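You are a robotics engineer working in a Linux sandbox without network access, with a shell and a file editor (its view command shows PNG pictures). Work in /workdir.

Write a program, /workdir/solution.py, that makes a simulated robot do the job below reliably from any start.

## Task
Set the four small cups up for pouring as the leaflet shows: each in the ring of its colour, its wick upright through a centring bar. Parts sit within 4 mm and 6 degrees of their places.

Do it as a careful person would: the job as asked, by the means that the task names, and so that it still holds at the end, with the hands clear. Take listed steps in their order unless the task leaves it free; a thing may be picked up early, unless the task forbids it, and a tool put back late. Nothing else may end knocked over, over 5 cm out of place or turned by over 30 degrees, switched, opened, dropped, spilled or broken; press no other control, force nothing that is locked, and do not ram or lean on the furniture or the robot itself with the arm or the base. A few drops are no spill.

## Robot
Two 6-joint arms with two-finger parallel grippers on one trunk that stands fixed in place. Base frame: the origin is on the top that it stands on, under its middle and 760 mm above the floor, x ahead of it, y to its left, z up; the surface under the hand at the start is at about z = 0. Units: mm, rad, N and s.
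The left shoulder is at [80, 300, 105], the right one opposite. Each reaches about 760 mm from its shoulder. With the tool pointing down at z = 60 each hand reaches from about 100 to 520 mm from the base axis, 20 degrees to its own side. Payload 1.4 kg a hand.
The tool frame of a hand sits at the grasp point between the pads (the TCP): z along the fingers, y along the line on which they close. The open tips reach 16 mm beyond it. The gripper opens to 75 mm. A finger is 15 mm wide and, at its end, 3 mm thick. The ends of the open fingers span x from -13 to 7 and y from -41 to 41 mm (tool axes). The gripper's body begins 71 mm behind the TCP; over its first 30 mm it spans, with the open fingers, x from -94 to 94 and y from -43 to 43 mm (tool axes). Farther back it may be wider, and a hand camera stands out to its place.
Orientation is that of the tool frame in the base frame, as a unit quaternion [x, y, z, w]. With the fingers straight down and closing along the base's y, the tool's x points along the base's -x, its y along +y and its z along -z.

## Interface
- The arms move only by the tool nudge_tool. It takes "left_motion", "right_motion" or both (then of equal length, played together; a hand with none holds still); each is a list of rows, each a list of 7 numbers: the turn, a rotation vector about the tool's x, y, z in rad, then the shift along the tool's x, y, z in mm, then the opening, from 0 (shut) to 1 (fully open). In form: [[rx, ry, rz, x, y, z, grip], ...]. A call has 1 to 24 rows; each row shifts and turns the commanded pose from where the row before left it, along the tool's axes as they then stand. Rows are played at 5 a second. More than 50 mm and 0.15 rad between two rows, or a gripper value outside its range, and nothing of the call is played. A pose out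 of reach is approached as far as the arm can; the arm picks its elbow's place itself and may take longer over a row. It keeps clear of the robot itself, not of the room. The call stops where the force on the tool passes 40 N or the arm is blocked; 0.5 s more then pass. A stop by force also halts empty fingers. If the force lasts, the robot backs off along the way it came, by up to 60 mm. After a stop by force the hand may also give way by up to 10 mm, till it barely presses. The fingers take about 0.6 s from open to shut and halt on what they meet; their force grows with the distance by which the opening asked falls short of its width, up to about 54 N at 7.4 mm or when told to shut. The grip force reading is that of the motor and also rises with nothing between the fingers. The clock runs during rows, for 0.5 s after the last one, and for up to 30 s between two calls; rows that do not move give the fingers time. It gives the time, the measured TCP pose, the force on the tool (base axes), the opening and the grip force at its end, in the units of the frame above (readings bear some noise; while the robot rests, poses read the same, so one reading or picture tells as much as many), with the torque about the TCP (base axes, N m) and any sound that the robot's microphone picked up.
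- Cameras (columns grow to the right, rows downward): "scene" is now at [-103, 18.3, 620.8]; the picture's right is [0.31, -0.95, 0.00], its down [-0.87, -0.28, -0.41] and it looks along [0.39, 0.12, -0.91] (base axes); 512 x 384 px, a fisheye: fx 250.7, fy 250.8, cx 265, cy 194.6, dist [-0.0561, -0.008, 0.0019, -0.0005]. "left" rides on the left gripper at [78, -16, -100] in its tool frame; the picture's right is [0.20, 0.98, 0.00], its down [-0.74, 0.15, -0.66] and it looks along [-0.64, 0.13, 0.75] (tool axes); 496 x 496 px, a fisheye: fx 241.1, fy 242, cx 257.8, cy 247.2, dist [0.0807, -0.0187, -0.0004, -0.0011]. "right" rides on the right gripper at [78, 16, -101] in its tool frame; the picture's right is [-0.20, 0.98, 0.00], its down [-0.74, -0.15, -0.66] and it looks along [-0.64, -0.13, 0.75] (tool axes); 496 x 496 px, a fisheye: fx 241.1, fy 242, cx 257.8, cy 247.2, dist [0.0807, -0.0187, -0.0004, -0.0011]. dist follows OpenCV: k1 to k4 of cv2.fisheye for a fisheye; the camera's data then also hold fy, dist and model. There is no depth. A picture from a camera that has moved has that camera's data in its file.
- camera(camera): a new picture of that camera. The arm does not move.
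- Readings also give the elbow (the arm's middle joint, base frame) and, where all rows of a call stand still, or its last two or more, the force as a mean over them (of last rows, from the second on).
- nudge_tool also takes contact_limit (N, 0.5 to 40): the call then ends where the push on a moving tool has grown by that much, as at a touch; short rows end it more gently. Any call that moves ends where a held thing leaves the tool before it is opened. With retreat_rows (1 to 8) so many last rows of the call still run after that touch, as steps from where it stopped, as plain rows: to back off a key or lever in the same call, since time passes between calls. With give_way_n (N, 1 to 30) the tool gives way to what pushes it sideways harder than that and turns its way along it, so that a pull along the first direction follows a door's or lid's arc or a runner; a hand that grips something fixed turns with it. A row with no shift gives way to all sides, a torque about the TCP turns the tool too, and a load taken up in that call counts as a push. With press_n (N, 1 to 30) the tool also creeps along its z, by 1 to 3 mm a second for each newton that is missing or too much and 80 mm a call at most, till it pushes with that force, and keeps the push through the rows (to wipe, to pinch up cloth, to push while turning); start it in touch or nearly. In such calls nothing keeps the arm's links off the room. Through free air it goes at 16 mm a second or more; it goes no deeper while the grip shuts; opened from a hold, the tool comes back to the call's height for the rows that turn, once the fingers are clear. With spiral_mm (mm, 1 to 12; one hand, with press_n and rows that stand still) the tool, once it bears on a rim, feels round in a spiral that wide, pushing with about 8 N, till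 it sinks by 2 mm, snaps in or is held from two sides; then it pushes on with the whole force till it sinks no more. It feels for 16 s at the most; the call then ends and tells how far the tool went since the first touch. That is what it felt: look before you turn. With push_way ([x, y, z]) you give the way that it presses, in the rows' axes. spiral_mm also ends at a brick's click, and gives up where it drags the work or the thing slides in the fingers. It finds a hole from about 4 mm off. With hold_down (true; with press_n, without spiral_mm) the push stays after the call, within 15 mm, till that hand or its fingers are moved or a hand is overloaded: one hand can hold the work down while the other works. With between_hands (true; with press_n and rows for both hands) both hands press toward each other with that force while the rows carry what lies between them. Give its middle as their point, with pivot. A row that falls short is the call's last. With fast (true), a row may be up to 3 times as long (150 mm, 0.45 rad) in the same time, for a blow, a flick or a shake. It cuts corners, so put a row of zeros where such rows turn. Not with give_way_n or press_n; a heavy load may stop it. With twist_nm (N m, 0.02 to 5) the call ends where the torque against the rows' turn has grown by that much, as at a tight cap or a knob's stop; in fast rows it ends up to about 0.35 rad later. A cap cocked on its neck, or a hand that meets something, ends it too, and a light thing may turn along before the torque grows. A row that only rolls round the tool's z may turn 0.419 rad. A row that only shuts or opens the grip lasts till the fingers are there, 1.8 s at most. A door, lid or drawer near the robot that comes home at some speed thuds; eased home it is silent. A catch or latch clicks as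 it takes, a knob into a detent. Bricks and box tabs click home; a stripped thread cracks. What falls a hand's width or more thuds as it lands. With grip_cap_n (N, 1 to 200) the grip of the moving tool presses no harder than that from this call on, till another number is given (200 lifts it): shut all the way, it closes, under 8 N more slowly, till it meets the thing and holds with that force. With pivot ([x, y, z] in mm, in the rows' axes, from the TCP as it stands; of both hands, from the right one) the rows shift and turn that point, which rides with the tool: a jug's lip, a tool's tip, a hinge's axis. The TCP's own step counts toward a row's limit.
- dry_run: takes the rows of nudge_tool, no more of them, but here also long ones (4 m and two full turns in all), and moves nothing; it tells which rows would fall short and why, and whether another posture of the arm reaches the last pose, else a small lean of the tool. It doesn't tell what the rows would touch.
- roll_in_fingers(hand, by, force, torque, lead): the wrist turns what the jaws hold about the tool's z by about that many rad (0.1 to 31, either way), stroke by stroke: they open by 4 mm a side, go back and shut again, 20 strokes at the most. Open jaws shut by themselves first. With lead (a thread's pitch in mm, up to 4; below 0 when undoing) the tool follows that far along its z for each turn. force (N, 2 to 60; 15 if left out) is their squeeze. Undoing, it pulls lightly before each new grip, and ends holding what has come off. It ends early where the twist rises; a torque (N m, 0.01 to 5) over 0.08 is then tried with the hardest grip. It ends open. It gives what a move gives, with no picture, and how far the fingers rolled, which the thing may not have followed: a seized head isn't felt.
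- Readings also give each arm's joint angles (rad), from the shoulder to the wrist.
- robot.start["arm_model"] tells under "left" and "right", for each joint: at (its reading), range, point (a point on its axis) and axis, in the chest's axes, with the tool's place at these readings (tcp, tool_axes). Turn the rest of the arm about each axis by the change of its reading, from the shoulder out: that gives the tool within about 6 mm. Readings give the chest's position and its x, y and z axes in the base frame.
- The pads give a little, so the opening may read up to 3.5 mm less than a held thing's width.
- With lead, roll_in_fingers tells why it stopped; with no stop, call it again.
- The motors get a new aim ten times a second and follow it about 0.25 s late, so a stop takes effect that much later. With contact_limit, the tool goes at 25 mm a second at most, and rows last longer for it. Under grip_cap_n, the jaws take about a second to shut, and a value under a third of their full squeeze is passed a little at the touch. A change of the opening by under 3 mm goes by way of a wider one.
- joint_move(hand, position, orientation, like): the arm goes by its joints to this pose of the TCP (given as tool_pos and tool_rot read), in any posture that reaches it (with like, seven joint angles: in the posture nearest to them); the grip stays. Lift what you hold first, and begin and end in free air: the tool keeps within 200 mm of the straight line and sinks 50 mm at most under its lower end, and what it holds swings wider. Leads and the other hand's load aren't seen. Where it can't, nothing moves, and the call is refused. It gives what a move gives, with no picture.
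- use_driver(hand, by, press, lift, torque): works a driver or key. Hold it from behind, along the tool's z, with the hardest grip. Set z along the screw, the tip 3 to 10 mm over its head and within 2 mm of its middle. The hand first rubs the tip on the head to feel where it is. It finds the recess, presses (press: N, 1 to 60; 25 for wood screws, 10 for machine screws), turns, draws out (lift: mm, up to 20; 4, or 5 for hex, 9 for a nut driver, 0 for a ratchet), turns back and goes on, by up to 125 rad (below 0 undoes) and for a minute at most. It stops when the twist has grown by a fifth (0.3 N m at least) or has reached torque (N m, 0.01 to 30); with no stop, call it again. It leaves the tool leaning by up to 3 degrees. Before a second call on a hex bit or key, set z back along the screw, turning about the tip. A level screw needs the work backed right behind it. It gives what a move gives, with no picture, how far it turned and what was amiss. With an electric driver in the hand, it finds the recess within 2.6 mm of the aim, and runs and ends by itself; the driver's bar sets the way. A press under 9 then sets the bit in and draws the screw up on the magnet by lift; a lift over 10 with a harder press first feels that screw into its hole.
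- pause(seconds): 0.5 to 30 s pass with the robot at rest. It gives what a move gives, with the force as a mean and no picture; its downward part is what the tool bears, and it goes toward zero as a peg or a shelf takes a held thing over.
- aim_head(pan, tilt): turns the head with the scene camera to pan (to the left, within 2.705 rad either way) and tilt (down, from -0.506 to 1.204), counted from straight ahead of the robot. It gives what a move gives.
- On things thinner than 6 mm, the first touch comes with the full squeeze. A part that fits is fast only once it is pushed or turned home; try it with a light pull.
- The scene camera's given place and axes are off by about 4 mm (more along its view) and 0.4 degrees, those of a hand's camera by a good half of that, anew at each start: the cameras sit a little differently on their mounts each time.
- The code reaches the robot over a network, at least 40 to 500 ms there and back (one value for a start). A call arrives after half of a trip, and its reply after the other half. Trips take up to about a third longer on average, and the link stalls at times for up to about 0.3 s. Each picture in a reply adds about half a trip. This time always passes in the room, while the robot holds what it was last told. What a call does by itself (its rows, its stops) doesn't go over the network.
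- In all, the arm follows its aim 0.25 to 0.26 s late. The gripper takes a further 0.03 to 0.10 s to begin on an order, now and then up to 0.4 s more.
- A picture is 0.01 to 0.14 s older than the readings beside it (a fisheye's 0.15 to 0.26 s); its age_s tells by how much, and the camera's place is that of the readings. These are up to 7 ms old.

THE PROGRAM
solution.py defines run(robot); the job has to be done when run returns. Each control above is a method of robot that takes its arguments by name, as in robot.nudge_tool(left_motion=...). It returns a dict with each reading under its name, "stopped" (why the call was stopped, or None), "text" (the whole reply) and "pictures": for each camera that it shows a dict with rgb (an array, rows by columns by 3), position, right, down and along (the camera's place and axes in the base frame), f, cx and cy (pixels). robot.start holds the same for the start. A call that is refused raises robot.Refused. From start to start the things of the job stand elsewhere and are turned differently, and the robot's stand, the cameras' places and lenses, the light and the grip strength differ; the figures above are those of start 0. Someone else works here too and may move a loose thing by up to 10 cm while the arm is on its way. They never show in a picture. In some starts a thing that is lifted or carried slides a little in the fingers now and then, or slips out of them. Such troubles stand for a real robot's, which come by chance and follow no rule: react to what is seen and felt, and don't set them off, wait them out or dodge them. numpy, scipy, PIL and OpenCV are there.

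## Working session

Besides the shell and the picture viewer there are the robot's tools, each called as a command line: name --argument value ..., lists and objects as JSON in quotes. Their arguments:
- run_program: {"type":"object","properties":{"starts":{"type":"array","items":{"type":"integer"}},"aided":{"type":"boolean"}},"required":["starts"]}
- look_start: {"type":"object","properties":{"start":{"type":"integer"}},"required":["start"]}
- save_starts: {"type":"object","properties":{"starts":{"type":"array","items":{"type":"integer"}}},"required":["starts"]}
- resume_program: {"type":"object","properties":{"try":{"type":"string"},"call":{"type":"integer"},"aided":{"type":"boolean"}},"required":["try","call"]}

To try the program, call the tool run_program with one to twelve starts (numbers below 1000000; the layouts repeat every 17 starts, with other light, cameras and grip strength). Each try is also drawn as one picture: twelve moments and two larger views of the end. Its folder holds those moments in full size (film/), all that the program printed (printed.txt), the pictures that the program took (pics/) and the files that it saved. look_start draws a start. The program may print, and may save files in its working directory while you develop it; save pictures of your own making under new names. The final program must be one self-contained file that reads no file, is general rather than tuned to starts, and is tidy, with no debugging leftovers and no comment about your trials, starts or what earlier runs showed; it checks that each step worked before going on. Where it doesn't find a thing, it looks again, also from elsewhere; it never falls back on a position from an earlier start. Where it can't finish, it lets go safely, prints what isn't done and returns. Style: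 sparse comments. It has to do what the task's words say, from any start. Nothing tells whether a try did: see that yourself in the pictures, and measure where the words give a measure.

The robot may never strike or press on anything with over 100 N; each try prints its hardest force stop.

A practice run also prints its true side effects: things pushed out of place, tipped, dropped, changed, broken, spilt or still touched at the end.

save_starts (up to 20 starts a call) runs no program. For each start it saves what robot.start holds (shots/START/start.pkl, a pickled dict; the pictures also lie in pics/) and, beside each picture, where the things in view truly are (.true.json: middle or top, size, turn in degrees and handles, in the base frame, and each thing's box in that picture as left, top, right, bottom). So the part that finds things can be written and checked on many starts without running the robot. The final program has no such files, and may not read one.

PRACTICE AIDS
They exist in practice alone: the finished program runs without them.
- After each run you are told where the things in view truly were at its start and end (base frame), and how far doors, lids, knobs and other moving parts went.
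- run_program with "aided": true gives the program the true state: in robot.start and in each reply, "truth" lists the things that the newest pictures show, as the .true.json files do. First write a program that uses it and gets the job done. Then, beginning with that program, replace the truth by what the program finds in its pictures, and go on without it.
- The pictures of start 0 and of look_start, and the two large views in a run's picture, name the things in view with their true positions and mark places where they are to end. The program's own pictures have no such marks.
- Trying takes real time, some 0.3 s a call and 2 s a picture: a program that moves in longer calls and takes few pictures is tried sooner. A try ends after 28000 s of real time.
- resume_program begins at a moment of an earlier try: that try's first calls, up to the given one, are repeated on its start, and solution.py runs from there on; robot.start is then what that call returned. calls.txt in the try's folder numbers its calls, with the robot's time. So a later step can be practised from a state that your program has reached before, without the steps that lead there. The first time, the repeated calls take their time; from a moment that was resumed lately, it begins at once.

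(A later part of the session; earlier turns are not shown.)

```bash
cd /workdir; cat src/h_job.py
```

```text
# ---------------------------------------------------------------- the job

AHEAD = np.array([250.0, 0, 0])
HIGH, CRUISE = 50, 110
MOST_STEPS, MOST_SETBACKS = 70, 20


def apart(A, B):
    """How far two poses differ, in mm at the hand's size."""
    return np.linalg.norm((A - B)[:3] * [60, 60, 60, 1])


class Job:
    def __init__(self, robot):
        self.robot = robot
        self.arms = left, right = [Arm(robot, hand) for hand in HANDS]
        left.other, right.other = right, left
        self.world = World([arm.chain.base for arm in self.arms])
        self.head_error = np.eye(4)
        self.busy = left
        self.planner = self.seat = self.taken = None
        self.snags = self.setbacks = 0

    # ------------------------------------------------------------ moving

    def travel(self, arm, target, height=0, opening=None):
        """Takes the hand up, across and down to a height above a tool pose, as low as is safe."""
        if arm is not self.busy:
            self.park()
            self.busy = arm
        held = self.world.held
        down = arm.ascent(target, np.r_[np.linspace(0, height, 6), height + np.arange(10, 240, 10)])
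        if not len(down):
            raise Setback(f"out of the {arm.hand} arm's reach")
        down = down[min(5, len(down) - 1):]
        now, goal = arm.tool, arm.chain.forward(down[0])
        if apart(shift((now - goal)[2, 3] * Z) @ goal, now) < 25:
            return arm.move((arm.line(goal), 18), opening=opening)
        up = np.vstack([arm.joints, arm.ascent(now, np.arange(10, 240, 10))])
        room = room_for(arm, self.world)
        points = np.vstack(hand_parts(arm.hand, opening or arm.width))[::2]
        if held:
            points = np.vstack([points, apply(self.seat, held.hull)])
        t, levels = np.linspace(0, 1, 25)[:, None], np.arange(min(now[2, 3], goal[2, 3], 280), 290, 10)

        def route(level, tuck, bow):
            i, j = (int(np.clip((level - T[2, 3]) / 10, 0, len(q) - 1)) for T, q in ((now, up), (goal, down)))
            across = up[i] + t * (down[j] - up[i])
            across += np.sin(np.pi * t) * (tuck * (arm.home - across) * (np.arange(6) > 0) + bow)
            T = arm.chain.forward(across)
            P = apply(T, points)
            lack = (np.maximum(lookup(room.far, P) + 16, 0 if held else CRUISE) - P[..., 2]).max()
            clash = (lookup(room.near, P) - P[..., 2]).max() > 0 or arm.solve(T[2:-2])[1].min() < -0.06
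            detour = (i + j) / 10 + 2 * tuck + 3 * np.linalg.norm(bow)
            return clash, detour + 0.3 * np.clip(lack, 0, 60) + 100 * room.intrusion(P).mean(), i, j, across

        routes = [route(level, tuck, np.zeros(6)) for level in levels for tuck in (0, 0.4, 0.8)]
        if all(clash or cost > 12 for clash, cost, *_ in routes):
            rng = self.world.rng
            routes += [route(rng.choice(levels), rng.random(), bow) for bow in rng.normal(size=(150, 6)) * 0.35]
        clash, _, i, j, across = min(routes, key=lambda route: route[:2])
        if clash:
            raise Setback(f"no free way for the {arm.hand} arm")
        arm.move((up[1:i + 1], 25), (across, 30 if held else 42), (down[:j][::-1], 22), opening=opening)

    def visit(self, arm, q):
        """Takes a hand toward a viewpoint; if it does not get there, it can still look from where it is."""
        with suppress(Setback):
            self.travel(arm, arm.chain.forward(q), opening=FULL)

    def park(self):
        home = self.busy.chain.forward(self.busy.home)
        if apart(self.busy.tool, home) > 40:
            self.travel(self.busy, home, opening=FULL)

    def withdraw(self, arm, height, more=0):
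        """Draws the hand off what is between the fingers, then lifts it some more."""
        T = arm.tool
        off = arm.rise(T, np.linspace(0, height, 7)[1:], way_up(T))
        if len(off):
            further = arm.ascent(arm.chain.forward(off[-1]), np.arange(10, more + 1, 10)) if more else []
            arm.move((off, 11), (further, 22))

    def approach(self, plan, lift, look, replan, opening=None):
        """Hovers high and then low over a planned pose, planning anew after each look, until the plan is steady."""
        height = HIGH
        for _ in range(7):
            if plan.cost == np.inf:
                break
            self.travel(plan.arm, plan.tool, lift(plan) + height, opening)
            look(plan)
            before, plan = plan, replan(plan)
            change = apart(plan.tool, before.tool) if plan.cost < np.inf and plan.arm is before.arm else np.inf
            if change < 8 and not height:
                return plan
            height = 0 if change < 25 else HIGH
        raise Setback("the hand finds no way in")

    # ------------------------------------------------------------ looking

    def overview(self):
        picture = self.robot.camera(camera="scene")["pictures"]["scene"]
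        T = from_axes([picture[axis] for axis in ("right", "down", "along")], picture["position"])
        return View(picture, self.head_error @ T).without([P for arm in self.arms for P in arm.outline(arm.joints)])

    def viewpoints(self, arm, targets, farthest, past=(55, 0, 16), slant=55):
        """Joint angles of safe poses from which the hand's camera sees the targets, past a point of the tool."""
        rng, count = self.world.rng, len(targets)
        yaw, pitch, roll = rng.uniform([-70, -5, -60], [70, 60, 60], (count, 3)).T
        sight = arm.mount[:3, 3] + rng.uniform(210, farthest, (count, 1)) * unit(past - arm.mount[:3, 3])
        tools = tool_pose(targets, heading(targets - arm.chain.base) + yaw, pitch, roll) @ shift(-sight)
        q, margin = arm.solve(tools)
        q, tools = q[margin > 0.1], tools[margin > 0.1]
        room, P = room_for(arm, self.world), apply(tools, np.vstack(hand_parts(arm.hand, FULL))[::2])
        safe = (P[..., 2] > np.maximum(lookup(room.far, P) + 30, CRUISE + 15)).all(1) & (room.intrusion(P) == 0)
        safe &= angle(spin(tools, sight[0] - arm.mount[:3, 3]), -Z) < slant
        return q[safe & (np.linalg.norm((tools[:, :3, 3] - arm.chain.base)[:, :2], axis=1) > 190)]

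    def survey(self):
        """Finds the jig, the boards, the cups and the clutter from above."""
        world = self.world
        for arm in self.arms:
            for _ in range(3):
                with suppress(Setback):
                    arm.move((arm.ascent(arm.tool, np.linspace(10, 90, 9)), 20), (arm.home, 42))
                    break
        for pan, tilt in ((0, 1.0), (0.35, 1.15), (-0.35, 0.9)):
            self.robot.aim_head(pan=pan, tilt=tilt)
            view = self.overview()
            for T, score in world.candidates(world.jig, view, AHEAD, 450)[:1]:
                if score > 0.3:
                    world.jig.T = fit_one(world.jig, [view], T, np.array([8, 8, 0.5, 0.2, 0.2, 4])).T
            if world.jig.T is not None:
                break
        else:
            raise Setback("the jig is nowhere to be seen")
        for board in (Board(), Board()):
            rest = view.without([thing.outline for thing in world.known()])
            for T, score in world.candidates(board, rest, AHEAD, 520)[:1]:
                board.T = fit_one(board, [rest], T, np.array([8, 8, 0.01, 0.01, 0.01, 3])).T
                world.boards += [board] * bool(score > 0.25)
        world.map_clutter(view)
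        for cup in world.cups:
            world.search(cup, view.without([world.jig.outline]), AHEAD, 700)
        world.map_clutter(view)
        return view

    def calibrate(self):
        """Shows the jig to each hand's camera in unlike postures, and from that corrects the arms' readings."""
        world, shots = self.world, []
        for arm in self.arms:
            options = self.viewpoints(arm, np.tile(world.jig.centre, (2500, 1)), 400)
            if not len(options):
                raise Setback(f"the {arm.hand} hand has no view of the jig")
            chosen = [options[np.argmin(np.abs(options - np.median(options, 0)).sum(1))]]
            views, shots = [], shots + [[]]
            while len(shots[-1]) < 7 and len(views) < 12:
                self.visit(arm, chosen[-1])
                whole, view = arm.look()
                views.append(whole.seen_from(MOUNTS[arm.hand]))
                x = world.rng.normal(size=(3000, 6)) * [22, 22, 10, 2, 2, 4]
                T = about(world.jig.centre, pose(np.radians(x[:, 3:]), x[:, :3])) @ world.jig.T
                T = climb(world.jig, [view], T, np.array([5, 5, 5, 2, 2, 2]), world.rng, keep=20)[0][0]
                fit = fit_one(world.jig, [view], T, np.array([30, 30, 30, 10, 10, 10]))
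                if fit.support > 0.45 and fit.seen > 0.45:
                    shots[-1].append((arm.reading, arm.command, inv(view.T) @ fit.T, whitening(fit, view.eye)))
                unlike = np.linalg.norm((options[:, None] - chosen) * [1, 1.3, 1.3, 1.3, 1, 0.5], axis=-1)
                chosen.append(options[np.argmax(unlike.min(1))])
            if len(shots[-1]) < 3:
                raise Setback(f"the {arm.hand} hand's camera does not find the jig")
            fit = fit_one(Fingers(), views, np.eye(4), np.array([2, 2, 2, 0.01, 0.01, 0.01]), reaches=(10, 10, 8, 6, 4, 3, 2, 2))
            if fit.support > 0.4:
                arm.mount = inv(fit.T) @ arm.mount
        self.head_error = calibrate(self.arms, shots, world.jig.T) @ inv(world.jig.T)
        for thing in world.known():
            thing.T = self.head_error @ thing.T

    def likely_place(self, thing):
        """Where a thing was last seen; else the board where its like stand, or the one that the cups leave free."""
        world = self.world
        if thing.T is not None:
            return thing.centre
        cups = np.mean([cup.centre for cup in world.cups if cup.sure] or [AHEAD], 0)
        boards = sorted((board.centre for board in world.boards), key=lambda at: np.linalg.norm(at - cups)) or [AHEAD]
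        return boards[0 if thing in world.cups else -1]

    def explore(self, wanted, looks=10):
        """Looks for things with the hands' cameras, each time where most is left to be seen."""
        world = self.world
        points = grid(np.arange(-20, 561, 40), np.arange(-680, 681, 40), [20])
        unseen = 1 - 0.9 * (lookup(world.clutter, points) > 100)
        for _ in range(looks):
            missing = [thing for thing in wanted if not thing.sure]
            if not missing:
                return
            interest = unseen * sum(np.exp(-np.linalg.norm(points - self.likely_place(thing), axis=1) / 100) for thing in missing)
            options = []
            for arm in self.arms:
                for q in self.viewpoints(arm, world.rng.choice(points, 700, p=interest / interest.sum()), 320):
                    c = apply(inv(arm.chain.forward(q)), points) - arm.mount[:3, 3]
                    sight = (ramp(-np.linalg.norm(c, axis=1), -480, -270) * (np.abs(c[:, 1]) < 0.9 * c[:, 2])
                             * (np.abs(c[:, 0] + 0.17 * c[:, 2]) < 0.3 * c[:, 2]))
                    options.append((sight @ interest * (1 if arm is self.busy else 0.8), arm, q, sight))
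            _, arm, q, sight = max(options, key=lambda option: option[0])
            unseen = unseen * (1 - 0.9 * sight)
            self.visit(arm, q)
            view = self.busy.look()[1]
            world.level(view, view.on_level(view.middle, 0))
            world.refresh(view)
            absent = set()
            for thing in missing:
                if thing.seed not in absent and not world.search(thing, view, view.eye, 450):
                    absent.add(thing.seed)

    def go_round(self, thing, eyes):
        """Takes a hand to where its camera sees a thing on the jig freely, and from a new side."""
        target, options = thing.centre * [1, 1, 0] + (thing.outline[:, 2].max() - 12) * Z, []
        for arm in self.arms:
            q = self.viewpoints(arm, np.tile(target, (2500, 1)), 300, (45 if thing.slant < 50 else 5, 0, 16), 70)
            ways = apply(arm.chain.forward(q), arm.mount[:3, 3]) - target
            P = target + unit(ways)[:, None] * np.arange(45, 200, 8)[:, None]
            costs = (np.abs(angle(ways, Z) - thing.slant) / 7 + np.linalg.norm(ways, axis=1) / 100 + 1.2 * (arm is not self.busy)
                     + 3 * (lookup(room_for(arm, self.world).near, P) > P[..., 2]).any(1))
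            for age, eye in enumerate(eyes[::-1]):
                costs += 3 * 0.5 ** age * np.cos(np.radians(heading(ways) - heading(eye - target))) ** 2
            options += [(cost, arm, joints) for cost, joints in zip(costs, q)]
        if options:
            self.visit(*min(options, key=lambda option: option[0])[1:])

    def confirm(self, rings, here=True):
        """Looks from side after side until things are seen in their rings; says whether all are."""
        world, views, eyes = self.world, [], []
        for _ in range(2 + len(rings) * next(iter(rings)).sides):
            if eyes or not here:
                self.go_round(next(iter(rings)), eyes)
            view, before = self.busy.look()[1], world.jig.T
            eyes.append(view.eye)
            if world.track_jig(view):
                views = [old.seen_from(world.jig.T @ inv(before) @ old.T) for old in views[-3:]] + [view]
                rings = {thing: ring for thing, ring in rings.items() if not world.judge(thing, ring, views)}
            if not rings:
                return True
        return False

    def find(self, thing, view):
        """Updates a thing from a close view, searching round about if it is not where it was."""
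        world = self.world
        if world.on_jig(thing):
            world.track_jig(view)
        else:
            world.level(view, thing.centre)
        if not world.in_cup(thing) and not world.track(thing, view):
            thing.sure = False
            if not world.search(thing, view, thing.centre, 140):
                raise Setback(f"the {thing.name} is not where it was")

    def feel(self, arm, whole):
        """Updates how the held thing sits in the fingers."""
        world, thing = self.world, self.world.held
        if not arm.holds:
            raise Setback(f"the {thing.name} has left the fingers")
        view = whole.seen_from(arm.mount).without(hand_parts(arm.hand, arm.width)[:4], 1)
        if thing in world.cups:
            view = view.narrowed(np.clip((arm.width + 3) / (2 * CUP_MOUTH), 0.7, 1))
        slack = np.array([2, 0.5, 2, 1.5, 3, 1.5])
        fit = fit_one(thing, [view], self.taken, slack, pivot=8 * Z)
        x = world.rng.normal(size=(2000, 6)) * [6, 0.4, 6, 1.5, 15, 1.5]
        T = about(4 * Z, pose(np.radians(x[:, 3:]), x[:, :3])) @ self.taken
        T = climb(thing, [view], T, np.array([2, 0.1, 2, 0.5, 4, 0.5]), world.rng, keep=12, rounds=6)[0]
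        slid = max((fit_one(thing, [view], guess, slack, pivot=8 * Z) for guess in T[::4]), key=lambda fit: fit.support)
        if slid.support > max(fit.support + 0.15, thing.least_support):
            fit, self.taken = slid, slid.T
        if fit.support > 0.7 * thing.least_support:
            self.seat = fit.T

    # ------------------------------------------------------------ handling

    def fetch(self, planner, plan):
        """Takes a thing and lifts it."""
        world, thing = self.world, planner.thing

        def lift(plan):
            return max(thing.outline[:, 2].max() - plan.tool[2, 3] + 26, 28)

        def look(plan):
            view = plan.arm.look()[1]
            self.find(thing, view)
            world.refresh(view, thing)

        plan = self.approach(plan, lift, look, planner.pick, FULL)
        arm, way = plan.arm, way_up(plan.tool)
        over = arm.chain.forward(arm.rise(plan.tool, np.linspace(0, lift(plan), 6), way)[-1])
        arm.move((arm.line(over), 10), opening=thing.opening)
        arm.aim(over, 8 * Z, 1.5)
        arm.move((arm.rise(plan.tool, np.linspace(0, lift(plan), 6), way)[::-1], 9))
        arm.aim(plan.tool, 8 * Z, 1.3)
        thing.ring = None
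        arm.grip(*[0] * 7, grip_cap_n=thing.force)
        if not arm.holds:
            arm.grip(thing.opening)
            thing.sure = False
            raise Setback(f"the fingers missed the {thing.name}")
        self.seat = self.taken = shift(-apply(inv(arm.tool) @ plan.tool, 8 * Z)[1] * Y) @ inv(arm.tool) @ plan.outcome
        world.held, self.planner, self.snags = thing, planner, 0
        self.withdraw(arm, lift(plan) if thing.outline[:, 2].min() < world.floor + BOARD_TOP + 6 else 30)

    def deliver(self):
        """Takes the held thing to its ring or to a stay, lets go and checks how it ended."""
        world, arm, planner, thing = self.world, self.busy, self.planner, self.world.held
        wicks = [other for other in world.seated(planner.ring) if other in world.wicks and planner.ring and thing in world.bars]

        def lift(plan):
            return thing.hover if plan.final else 28

        def look(plan):
            whole, view = arm.look()
            self.feel(arm, whole)
            view = view.without([apply(arm.tool @ self.seat, thing.hull)], 3)
            if not plan.final:
                world.level(view, plan.outcome[:3, 3])
            elif not world.track_jig(view):
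                raise Setback("the jig is not where it was")
            world.refresh(view)

        self.feel(arm, arm.look()[0])
        plan = self.approach(planner.put(arm, self.seat), lift, look, lambda like: planner.put(arm, self.seat, like))
        foot = self.seat[:3, 3]
        aside = np.zeros(3)
        for wick in wicks * plan.final:
            aside = (apply(wick.T, WICK_H * Z) - plan.outcome[:3, 3]) * [1, 1, 0]
        heights = np.linspace(0, lift(plan), 9)
        path = arm.rise(plan.tool, heights, way_up(plan.tool) if not plan.final else Z, foot, aside * ramp(heights, -4, 14)[:, None])
        arm.aim(arm.chain.forward(path[-1]), foot, 1.0)
        arm.move((path[::-1], 7))
        arm.aim(arm.chain.forward(path[0]), foot, 1.2)
        arm.release(thing.parting)
        thing.T, world.held = plan.outcome, None
        self.withdraw(arm, max(thing.outline[:, 2].max() - arm.tool[2, 3] + 26, 28), 30)
        arm.grip(FULL)
        if plan.final:
            self.confirm({thing: planner.ring})
        else:
            self.find(thing, arm.look()[1])

    def recover(self):
        """Frees the busy hand after a setback. What it can't deliver it takes to a stay, or else sets down."""
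        world, arm, thing = self.world, self.busy, self.world.held
        if thing:
            thing.T, self.snags = arm.tool @ self.seat, self.snags + 1
            if self.snags == 2:
                self.planner = Planner(world, self.arms, thing, None)
            if arm.holds and self.snags < 4:
                return self.withdraw(arm, 25)
            drop = shift((world.settler(thing)(thing.T) - thing.T)[2, 3] * Z)
            if arm.holds and drop[2, 3] < -2:
                with suppress(Setback):
                    arm.move((arm.line(drop @ arm.tool), 8))
            thing.T, thing.sure, world.held = drop @ thing.T, False, None
            arm.release(thing.opening)
        self.withdraw(arm, 40)

    # ------------------------------------------------------------ order of work

    def next_moves(self):
        """The things to move next with their rings, best first; no ring means: out of the way."""
        world = self.world
        for k, stage in enumerate(world.stages):
            free = [thing for thing in stage if not thing.ring]
            rings = [ring for ring in RINGS if not any(thing.ring == ring for thing in stage)]
            if not rings:
                continue
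            self.explore(free)
            free, moves = [thing for thing in free if thing.sure], []
            for ring in rings:
                at = apply(world.jig.T, world.jig.rings[ring])
                blocking = {thing for thing in world.known() if thing.sure and (
                    any(thing in later for later in world.stages[k + 1:]) if thing.ring == ring else
                    not thing.ring and np.linalg.norm((thing.outline - at)[:, :2], axis=1).min() < CUP_MOUTH)}
                far = np.linalg.norm(at - np.mean([thing.centre for thing in free] or [at], 0))
                moves += [((thing.tries // 3, not blocking, -far, np.linalg.norm(thing.centre - at)), thing, ring)
                          for thing in free if blocking <= {thing} and getattr(thing, "colour", ring) == ring]
                moves += [((thing.tries // 3, 2, -thing.centre[2], 0), thing, None) for thing in blocking]
            if not moves:
                raise Setback("not found: " + ", ".join(thing.name for thing in stage if not thing.sure))
            return [move[1:] for move in sorted(moves, key=lambda move: move[0])]
        return []

    def step(self):
        """Does the next move, or checks the finished work; says whether more is to be done."""
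        world = self.world
        if not world.held:
            moves = self.next_moves()
            if not moves:
                return not self.confirm({thing: thing.ring for thing in world.bars + world.cups}, False)
            for thing, ring in moves:
                if ring and world.off_place(thing, ring) < 25 and (self.confirm({thing: ring}, False) or not thing.sure):
                    return True
                planner = Planner(world, self.arms, thing, ring)
                plan = planner.pick()
                if plan.cost < np.inf:
                    break
            else:
                moves[0][0].sure = False
                raise Setback("no way to take the " + moves[0][0].name)
            thing.tries += 1
            self.fetch(planner, plan)
        self.deliver()
        return True

    def work(self):
        view = self.survey()
        self.calibrate()
        self.explore(self.world.loose)
        self.world.map_clutter(view.seen_from(self.head_error @ view.T))
        for count in range(MOST_STEPS + 4):
            if not self.world.held and (count >= MOST_STEPS or self.setbacks > MOST_SETBACKS):
                return
            try:
                if not self.step():
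                    return
            except Setback as setback:
                print(setback)
                self.setbacks += 1
                with suppress(Setback):
                    self.recover()

    def clear_hands(self):
        for _ in range(3):
            with suppress(Setback):
                return self.park()


def run(robot):
    job = Job(robot)
    try:
        job.work()
    except Setback as setback:
        print(setback)
    job.clear_hands()
    undone = [thing.name for thing in job.world.loose if not thing.ring]
    print("not in place: " + ", ".join(undone) if undone else "all cups, wicks and bars are in place")
```

```bash
cd /workdir; cat src/f_world.py src/g_plan.py src/e_room.py
```

```text
# ---------------------------------------------------------------- what is where

class World:
    """The things of the job, where they were last seen, and the search for them in pictures."""

    def __init__(self, bases):
        self.rng = np.random.default_rng(0)
        self.bases = np.array(bases)
        self.jig, self.boards = Jig(), []
        self.cups, self.wicks, self.bars = [Cup(c) for c in RINGS], [Wick() for _ in RINGS], [Bar() for _ in RINGS]
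        self.stages = self.cups, self.wicks, self.bars
        self.loose = self.cups + self.wicks + self.bars
        self.clutter = self.depth = np.zeros(CELLS, np.float32)
        self.held = None
        # The table's height as the hand last saw it; the arms' remaining errors make it vary from place to place.
        self.floor = 0.0

    def known(self, *besides):
        return [thing for thing in (self.jig, *self.boards, *self.loose)
                if thing.T is not None and thing is not self.held and thing not in besides]

    def seated(self, ring):
        return [thing for thing in self.loose if thing.ring == ring]

    def place(self, thing, ring):
        return self.jig.T @ shift(self.jig.rings[ring] + thing.place)

    def off_place(self, thing, ring):
        return np.linalg.norm(thing.centre - apply(self.place(thing, ring), thing.middle))

    def on_jig(self, thing):
        return (np.abs(apply(inv(self.jig.T), thing.centre)[:2]) < JIG_HALF).all()

    def in_cup(self, thing):
        return thing in self.wicks and any(cup.ring and self.off_place(thing, cup.ring) < CUP_MOUTH for cup in self.cups)

    def move_jig(self, T):
        for thing in self.known(self.jig, *self.boards):
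            if self.on_jig(thing):
                thing.T = T @ inv(self.jig.T) @ thing.T
        self.jig.T = T

    def map_clutter(self, view):
        self.clutter = clutter_in(view, self.known())
        self.depth = CELL * cv2.distanceTransform(np.uint8(self.clutter > 0), cv2.DIST_L2, 3)

    def settler(self, thing):
        """A function that lowers or lifts poses of a thing until it touches what is below."""
        parts = []
        if thing in self.loose:
            parts = [apply(slab.T, slab.hull * [0.97, 0.97, 1]) for slab in (*self.boards, self.jig)]
            parts += [apply(self.jig.T, at + circle(16) * (POCKET_R + 2) - POCKET * Z) for at in self.jig.rings.values()]
            for cup in self.cups:
                if cup.ring and cup is not thing:
                    parts += [cup.outline, apply(cup.T, circle(16) * (CUP_MOUTH - 4) + CUP_FLOOR * Z)]
        ground = raster(parts, self.floor)

        def settle(T):
            P = apply(T, thing.hull)
            return shift((lookup(ground, P) - P[..., 2]).max(-1)[..., None] * Z) @ T
        return settle

    def toward(self, thing, view):
        """A view without what stands between the camera and a thing."""
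        far = np.linalg.norm(thing.centre - view.eye) if thing in self.loose else np.inf
        others = [other for other in self.known(thing) if other.sure and other.outline[:, 2].max() > thing.outline[:, 2].min() + 3]
        around = [other for other in others if np.linalg.norm((other.centre - thing.centre)[:2]) < 20 and far < np.inf]
        view = view.without([other.outline for other in others
                             if other not in around and np.linalg.norm(other.centre - view.eye) < far])
        view.holes = [(apply(self.jig.T, at), POCKET_R + 1) for at in self.jig.rings.values()] * (thing in self.cups)
        if thing in self.wicks:
            view = view.without([apply(other.T, P) for other in around if other in self.cups for P in Cup.bead], 1)
            view.holes = [(apply(other.T, CUP_H * Z), CUP_MOUTH - 1) for other in around if other in self.cups]
            view.holes += [(apply(other.T, BAR_H * Z), 5) for other in around if other in self.bars]
        if thing in self.cups:
            view = view.without([other.outline for other in around if other in self.bars])
        return view

    def refine(self, thing, views, T):
        """The edge fit of a resting thing, tried again level if it is nearly so."""
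        fit = fit_one(thing, views, T, np.array([8, 8, 2.5, 4, 4, 6]))
        ups = thing.rests[:, 2, :3] if isinstance(thing, Bar) else thing.rests[:1, 2, :3]
        up = ups[np.argmin(angle(ups, fit.T[2, :3]))]
        tilt = angle(up, fit.T[2, :3])
        if tilt > 14:
            return fit
        level = about(apply(fit.T, thing.middle), align(spin(fit.T, up), Z)) @ fit.T
        drop, ray = (self.settler(thing)(level) - level)[2, 3], level[:3, 3] - views[-1].eye
        settled = shift(ray * drop / ray[2]) @ level
        if isinstance(thing, Wick) and abs(drop) < 16:
            return fit_one(thing, views, settled, np.array([6, 6, 0.3, 1.2, 1.2, 5]), reaches=(4, 3, 2, 2))
        for T in [settled] * bool(abs(drop) < 5) + [level]:
            other = fit_one(thing, views, T, np.array([6, 6, 1.5, 0.5, 0.5, 5]), reaches=(4, 3, 2, 2))
            if other.support > fit.support - (0.08 if tilt < 4.5 else 0.05):
                return other
        return other if tilt < 4.5 else fit

    def plausible(self, P):
        """Whether loose things can be at these points: within reach, and neither on the robot nor deep in clutter."""
        reach = np.linalg.norm(P[..., None, :] - self.bases, axis=-1).min(-1)
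        return (reach < 580) & (reach > 55) & (np.linalg.norm(P[..., :2], axis=-1) > 55) & (lookup(self.depth, P) < 60)

    def candidates(self, thing, view, near, radius):
        """Distinct poses at which a thing may lie, with their scores, best first."""
        settle = self.settler(thing)
        T = propose(thing, view, near, radius, self.rng, settle, 12000)
        if thing in self.loose:
            T = T[self.plausible(apply(T, thing.middle))]
        if not len(T):
            return []
        T, scores = climb(thing, [view], T, thing.spread, self.rng, settle)
        centres, found = apply(T, thing.middle), []
        for i in range(len(T)):
            if all(np.linalg.norm(centres[i] - centres[j]) > 12 or abs(T[i, :3, 2] @ T[j, :3, 2]) < 0.9 for j in found):
                found.append(i)
        return [(T[i], scores[i]) for i in found]

    def search(self, thing, view, near, radius):
        """Looks for a loose thing round a point, leaving out those that are accounted for."""
        others = [other for other in self.known(thing) if other.sure]
        view = view.without([other.outline for other in others if not (thing in self.wicks and other in self.cups)])
        view.holes = [(apply(cup.T, CUP_H * Z), CUP_MOUTH - 3) for cup in self.cups if cup.ring and thing in self.wicks]
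        fits = [(self.refine(thing, [view], T), score) for T, score in self.candidates(thing, view, near, radius)[:5]
                if score > thing.least_score]
        fits = [(fit.support + 0.5 * score, fit.T) for fit, score in fits 
                if fit.support > thing.least_support + 0.04 and fit.seen > 0.5 and self.plausible(apply(fit.T, thing.middle))]
        if fits:
            thing.T, thing.sure = max(fits, key=lambda fit: fit[0])[1], True
        return bool(fits)

    def nudged(self, thing, views, T):
        """The best coarse pose of a thing that lies as at T, up to a finger's width away."""
        x = self.rng.normal(size=(1500, 6)) * [7, 7, 2, 0.5, 0.5, 3]
        x[::3, 3:5] *= 30 if self.on_jig(thing) else 1
        tries = about(T[:3, 3], pose(np.radians(x[:, 3:]), x[:, :3])) @ T
        return climb(thing, views, tries, np.array([2, 2, 0.5, 1, 1, 2]), self.rng, keep=10, rounds=5)[0][0]

    def track(self, thing, *views, leeway=0.0):
        """Updates a thing that lies about where it was; says whether it does."""
        views = [self.toward(thing, view) for view in views]
        fit, other = (self.refine(thing, views, T) for T in (thing.T, self.nudged(thing, views, thing.T)))
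        if other.support > fit.support + 0.04:
            fit = other
        good = fit.support > thing.least_support - leeway and fit.seen > 0.45
        if good:
            thing.T = fit.T
        return good

    def level(self, view, point):
        """Takes the table's height at a point from the nearest board."""
        for board in sorted(self.boards, key=lambda board: np.linalg.norm(board.centre - point))[:1]:
            fit = fit_one(board, [self.toward(board, view)], board.T, np.array([8, 8, 3, 1, 1, 2]),
                          reaches=(16, 12, 8, 6, 4, 3, 2, 2))
            if fit.support > 0.45 and fit.seen > 0.2:
                height = apply(fit.T, np.clip(apply(inv(fit.T), point), -200, 200) * [1, 1, 0])[2]
                self.floor = np.clip(height - BOARD_TOP, -12, 12)
                board.T = shift(fit.T[:3, 3]) @ turn(Z, heading(fit.T[:3, 0]))
        for board in self.boards:
            board.T[2, 3] = self.floor + BOARD_TOP

    def track_jig(self, view):
        """Fits the jig with the cups that sit in it, and searches for it if it has been moved."""
        def attempt(T):
            sights = [(self.jig, np.eye(4), self.toward(self.jig, view))]
            sights += [(cup, inv(self.jig.T) @ self.place(cup, cup.ring), self.toward(cup, view)) for cup in self.cups if cup.ring]
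            fit = fit_edges(sights, T, np.array([3, 3, 1.5, 0.4, 0.4, 1]))
            return fit.T if fit.support > 0.4 and fit.seen > 0.1 else None

        before = self.jig.T
        T = attempt(before)
        if T is None:
            for guess, _ in self.candidates(self.jig, view, before[:3, 3], 160)[:2]:
                self.move_jig(guess)
                T = attempt(guess) if T is None else T
        self.move_jig(before if T is None else T)
        return T is not None

    def shows(self, view, thing):
        upper = thing.outline[thing.outline[:, 2] >= thing.centre[2]]
        return np.linalg.norm(thing.centre - view.eye) < 350 and self.toward(thing, view).probe("pale", upper)[1].mean() > 0.5

    def judge(self, thing, ring, views):
        """Whether views show a thing in its place in a ring, and a bar with the wick through it."""
        if self.off_place(thing, ring) > 3:
            thing.T = self.place(thing, ring)
        views = [view for view in views if self.shows(view, thing)][-thing.sides - 1:]
        if len(views) < thing.sides:
            return False
        thing.sure = self.track(thing, *views, leeway=0.07)
        miss = inv(self.place(thing, ring)) @ thing.T
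        turned = thing in self.bars and abs(miss[1, 0]) > np.sin(np.radians(4.5))
        placed = thing.sure and self.off_place(thing, ring) < (5 if thing in self.cups else 3.2) and angle(miss[:3, 2], Z) < 4.5
        thing.ring = ring if placed and not turned else None
        if not thing.ring or thing not in self.bars:
            return bool(thing.ring)
        wick = min(self.wicks, key=lambda wick: self.off_place(wick, ring))
        T = shift((thing.centre - wick.centre) * [1, 1, 0]) @ wick.T
        stub = fit_one(wick, [self.toward(wick, view) for view in views], T, np.ones(6), reaches=(3, 2, 2))
        wick.ring = ring if stub.support > 0.35 else None
        return bool(wick.ring)

    def refresh(self, view, *besides):
        """Updates the things off the jig that a view shows from close by."""
        for thing in self.known(*besides):
            if (thing.sure and not self.on_jig(thing) and np.linalg.norm(thing.centre - view.eye) < 350
                    and view.probe("pale", thing.outline)[1].mean() > 0.3):
                self.track(thing, view)
# ---------------------------------------------------------------- planning

Plan = namedtuple("Plan", "cost arm tool outcome final")
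STAY_PRICE = 3.0


class Planner:
    """Chooses arms and grasps that take a thing to its place, if need be by way of stays on the boards."""

    def __init__(self, world, arms, thing, ring):
        self.world, self.arms, self.thing, self.ring = world, arms, thing, ring
        self.stays = self.floor = None

    def room(self, arm, ring=None):
        besides = self.thing, *[other for other in self.world.seated(ring) if ring and isinstance(self.thing, Bar)]
        return room_for(arm, self.world, besides)

    def rate(self, arm, poses, grasps, releasing, ring=None):
        """Tool poses and their costs by pose, turn and grasp."""
        tools = (poses[:, None] @ self.thing.turns)[:, :, None] @ grasps
        hover = self.thing.hover if ring else 30
        opening, slant = (self.thing.parting, 60) if releasing else (self.thing.opening, 21)
        return tools, self.room(arm, ring).rate(arm, tools, opening, min(hover, 45), slant)

    def finishing(self, arm, grasps):
        if self.ring is None:
            return np.full(len(grasps), np.inf)
        return self.rate(arm, self.world.place(self.thing, self.ring)[None], grasps, True, self.ring)[1].min((0, 1))

    def work_out_stays(self):
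        """Poses to let go at, the resting poses they lead to, the cost from there on, and that of getting there."""
        thing, settle = self.thing, self.world.settler(self.thing)
        room, self.floor = self.room(self.arms[0]), self.world.floor
        spots = np.vstack([apply(board.T, grid([-52, 0, 52], [-81, -27, 27, 81], [0])) for board in self.world.boards])
        spots = [spot for spot in spots if (lookup(room.far, spot + grid(*[np.linspace(-36, 36, 7)] * 2, [0])) < room.low).all()]
        if not spots:
            raise Setback("no room on the boards")
        poses = shift(spots)[:, None, None] @ np.array(thing.stays) @ shift(-thing.middle)
        releases, outcomes = np.swapaxes(settle(poses.reshape(-1, 2, 4, 4)), 0, 1)
        releases[:, 2, 3] += 5 * (angle(releases[:, :3, 2], outcomes[:, :3, 2]) > 1)
        leave, take = (np.array([self.rate(arm, T, thing.grasps, releasing)[1].min(1) for arm in self.arms])
                       for T, releasing in ((releases, True), (outcomes, False)))
        onward = np.array([self.finishing(arm, thing.grasps) for arm in self.arms])
        for _ in range(3):
            values = STAY_PRICE + (take + thing.prices + (onward[:, None] if self.ring else 0)).min((0, 2))
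            onward = np.minimum(onward, (leave + values[:, None]).min(1))
        self.stays = releases, outcomes, values, onward

    def pick(self, like=None):
        """The best grasp of the thing as it lies, with a liking for that of an earlier plan."""
        thing, plans = self.thing, []
        T = thing.squared(thing.T)
        grounding = shift(np.clip((self.world.settler(thing)(T) - T)[2, 3], -10, 10) * Z)
        for (k, arm), skew in product(enumerate(self.arms), thing.skews):
            tools, costs = self.rate(arm, (grounding @ T)[None], thing.grasps @ turn(Z, skew), False)
            tools = inv(grounding) @ tools
            costs = costs + thing.prices + abs(skew) / 10 + (self.stays[3][k] if self.stays else self.finishing(arm, thing.grasps))
            if like:
                costs += (arm is not like.arm) + np.minimum(np.linalg.norm(tools[..., :3, :3] - like.tool[:3, :3], axis=(-1, -2)) * 2, 1)
            best = np.unravel_index(np.argmin(costs), costs.shape)
            plans.append(Plan(costs[best], arm, tools[best], tools[best] @ inv(thing.grasps[best[2]]), False))
        plan = min(plans, key=lambda plan: plan.cost)
        if plan.cost > STAY_PRICE + 2 and not self.stays:
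            self.work_out_stays()
            return self.pick(like)
        return plan

    def put(self, arm, seat, like=None):
        """The best tool pose to let go at, for a thing that sits in the fingers at seat."""
        options = [(self.world.place(self.thing, self.ring)[None],) * 2 + (np.zeros(1), self.ring)] if self.ring else []
        if self.stays:
            options.append((*shift((self.world.floor - self.floor) * Z) @ np.array(self.stays[:2]), self.stays[2], None))
        plan = Plan(np.inf, arm, None, None, False)
        for releases, outcomes, values, ring in options:
            tools, costs = self.rate(arm, releases, inv(seat)[None], True, ring)
            costs = costs + values[:, None, None]
            if like:
                costs += np.minimum(np.linalg.norm((tools - like.tool)[..., :3, :] * [2, 2, 2, 0.02], axis=(-1, -2)), 1.5)
            best = np.unravel_index(np.argmin(costs), costs.shape)
            if costs[best] < plan.cost:
                plan = Plan(costs[best], arm, tools[best], outcomes[best[0]], bool(ring))
        if plan.cost > STAY_PRICE + 2 and not self.stays:
            self.work_out_stays()
            return self.put(arm, seat, like)
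        return plan


def room_for(arm, world, besides=()):
    """The room as one arm finds it: the things, the mast, both arms' bases and the other arm."""
    parts = [thing.outline for thing in world.known(*besides)] + arm.other.outline(arm.other.home)
    parts += [circle(16) * 28 + 110 * Z, circle(16) * 50 + 14 * Z]
    for base in world.bases:
        parts += [base + circle(16) * 38 + [8, 0, 140], base + box((-38, -102, 0), (38, 102, 8), 300)]
    return Room(parts, world.floor, world.clutter)
# ---------------------------------------------------------------- height maps

CELL, CORNER, CELLS = 2.0, np.array([-200.0, -950.0]), np.array([500, 950])


def lookup(heights, P):
    i = np.clip(((P[..., :2] - CORNER) / CELL + 0.5).astype(int), 0, CELLS - 1)
    return heights[i[..., 0], i[..., 1]]


def raster(parts, floor):
    """A height map of convex parts, each painted over the earlier ones at the height of its top."""
    heights = np.full(CELLS, floor, np.float32)
    for P in parts:
        outline = cv2.convexHull(np.int32(np.round((P[:, 1::-1] - CORNER[::-1]) / CELL * 16)))
        cv2.fillConvexPoly(heights, outline, float(P[:, 2].max()), shift=4)
    return heights


def disc(radius):
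    return cv2.getStructuringElement(cv2.MORPH_ELLIPSE, (2 * radius + 1,) * 2)


def clutter_in(view, known):
    """How high unknown things may rise. The table is what no sharp edge in the view cuts off from a known thing."""
    view = view.without([thing.outline for thing in known], 4)
    smooth = np.log(cv2.medianBlur(cv2.morphologyEx(view.rgb, cv2.MORPH_CLOSE, disc(1)), 5) + 15)
    slope = np.hypot(*(np.linalg.norm(cv2.Sobel(smooth, -1, k, 1 - k), axis=-1) for k in (0, 1))) / 8
    edges = cv2.dilate(np.uint8((slope > 0.06) & (view.open > 0)), disc(5))
    regions = cv2.connectedComponents(1 - edges, connectivity=4)[1]
    u, v = np.int32(np.clip(view.project(np.array([thing.centre for thing in known])), 0, np.array(edges.shape[::-1]) - 1)).T
    odd = 1 - cv2.dilate(np.uint8(np.isin(regions, regions[v, u]) & (regions > 0)), disc(6))
    odd = np.float32(cv2.morphologyEx(odd, cv2.MORPH_OPEN, disc(2)))
    P = grid(*[CORNER[k] + CELL * np.arange(0, CELLS[k], 2) for k in (0, 1)], [0])
    inside = [view.probe(odd, P + z * Z)[0] > 0.5 for z in range(0, 300, 15)]
    heights = 15 * np.cumprod(inside, 0).sum(0).reshape(CELLS // 2)
    return cv2.dilate(np.float32(heights).repeat(2, 0).repeat(2, 1), disc(3))


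def way_up(T):
    """The direction nearest to straight up in which the fingers slide off what is between them."""
    return unit(Z - T[..., 2, 1, None] * T[..., :3, 1])


class Room:
    """What a hand has to keep clear of."""

    def __init__(self, parts, floor, clutter):
        heights = raster(sorted(parts, key=lambda P: P[:, 2].max()), floor)
        self.low = floor + BOARD_TOP + 3
        self.near, self.wide, self.far = (cv2.dilate(heights, disc(radius)) for radius in (1, 3, 8))
        self.clutter = clutter

    def intrusion(self, P):
        return (lookup(self.clutter, P) > np.maximum(P[..., 2], 0)).mean(-1)

    def rate(self, arm, tools, opening, hover, slant):
        """Costs of tool poses: infinite out of reach, in collision or with the jaws slanted by more than slant."""
        flat = tools.reshape(-1, 4, 4)
        costs = np.full(len(flat), np.inf)
        fit = np.flatnonzero((flat[:, 2, 2] < -0.25) & (np.abs(flat[:, 2, 1]) < np.sin(np.radians(slant))))
        if len(fit):
            q, margin = arm.solve(flat[fit])
            margin = np.minimum(margin, arm.solve(shift(hover * way_up(flat[fit])) @ flat[fit])[1])
            fit, q, margin = fit[margin > 0], q[margin > 0], margin[margin > 0]
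        parts = hand_parts(arm.hand, opening)
        fingers, hand = np.vstack(parts[:2]), np.vstack(parts[2:])
        for first in range(0, len(fit), 1000):
            some = slice(first, first + 1000)
            T = flat[fit[some]]
            P, Q = apply(T, fingers), apply(T, hand)
            gap = np.minimum((P[..., 2] - lookup(self.near, P)).min(1), (Q[..., 2] - lookup(self.wide, Q)).min(1) - 7)
            P = np.hstack([P, Q])
            beside = lookup(self.far, P)
            cost = (np.minimum(40 * (ramp(beside - P[..., 2], -12, 0) * (beside > self.low)).mean(1), 2.5)
                    + 30 * self.intrusion(P) + 2 * ramp(-gap, -1, 2) + 1.5 * ramp(-margin[some], -0.12, 0)
                    + (angle(T[:, :3, 2], -Z) / 42) ** 3 + 3 * np.abs(T[:, 2, 1]) + 0.25 * np.abs(q[some, 5]))
            costs[fit[some]] = np.where(gap > -2.5, cost, np.inf)
        return costs.reshape(tools.shape[:-2])
```

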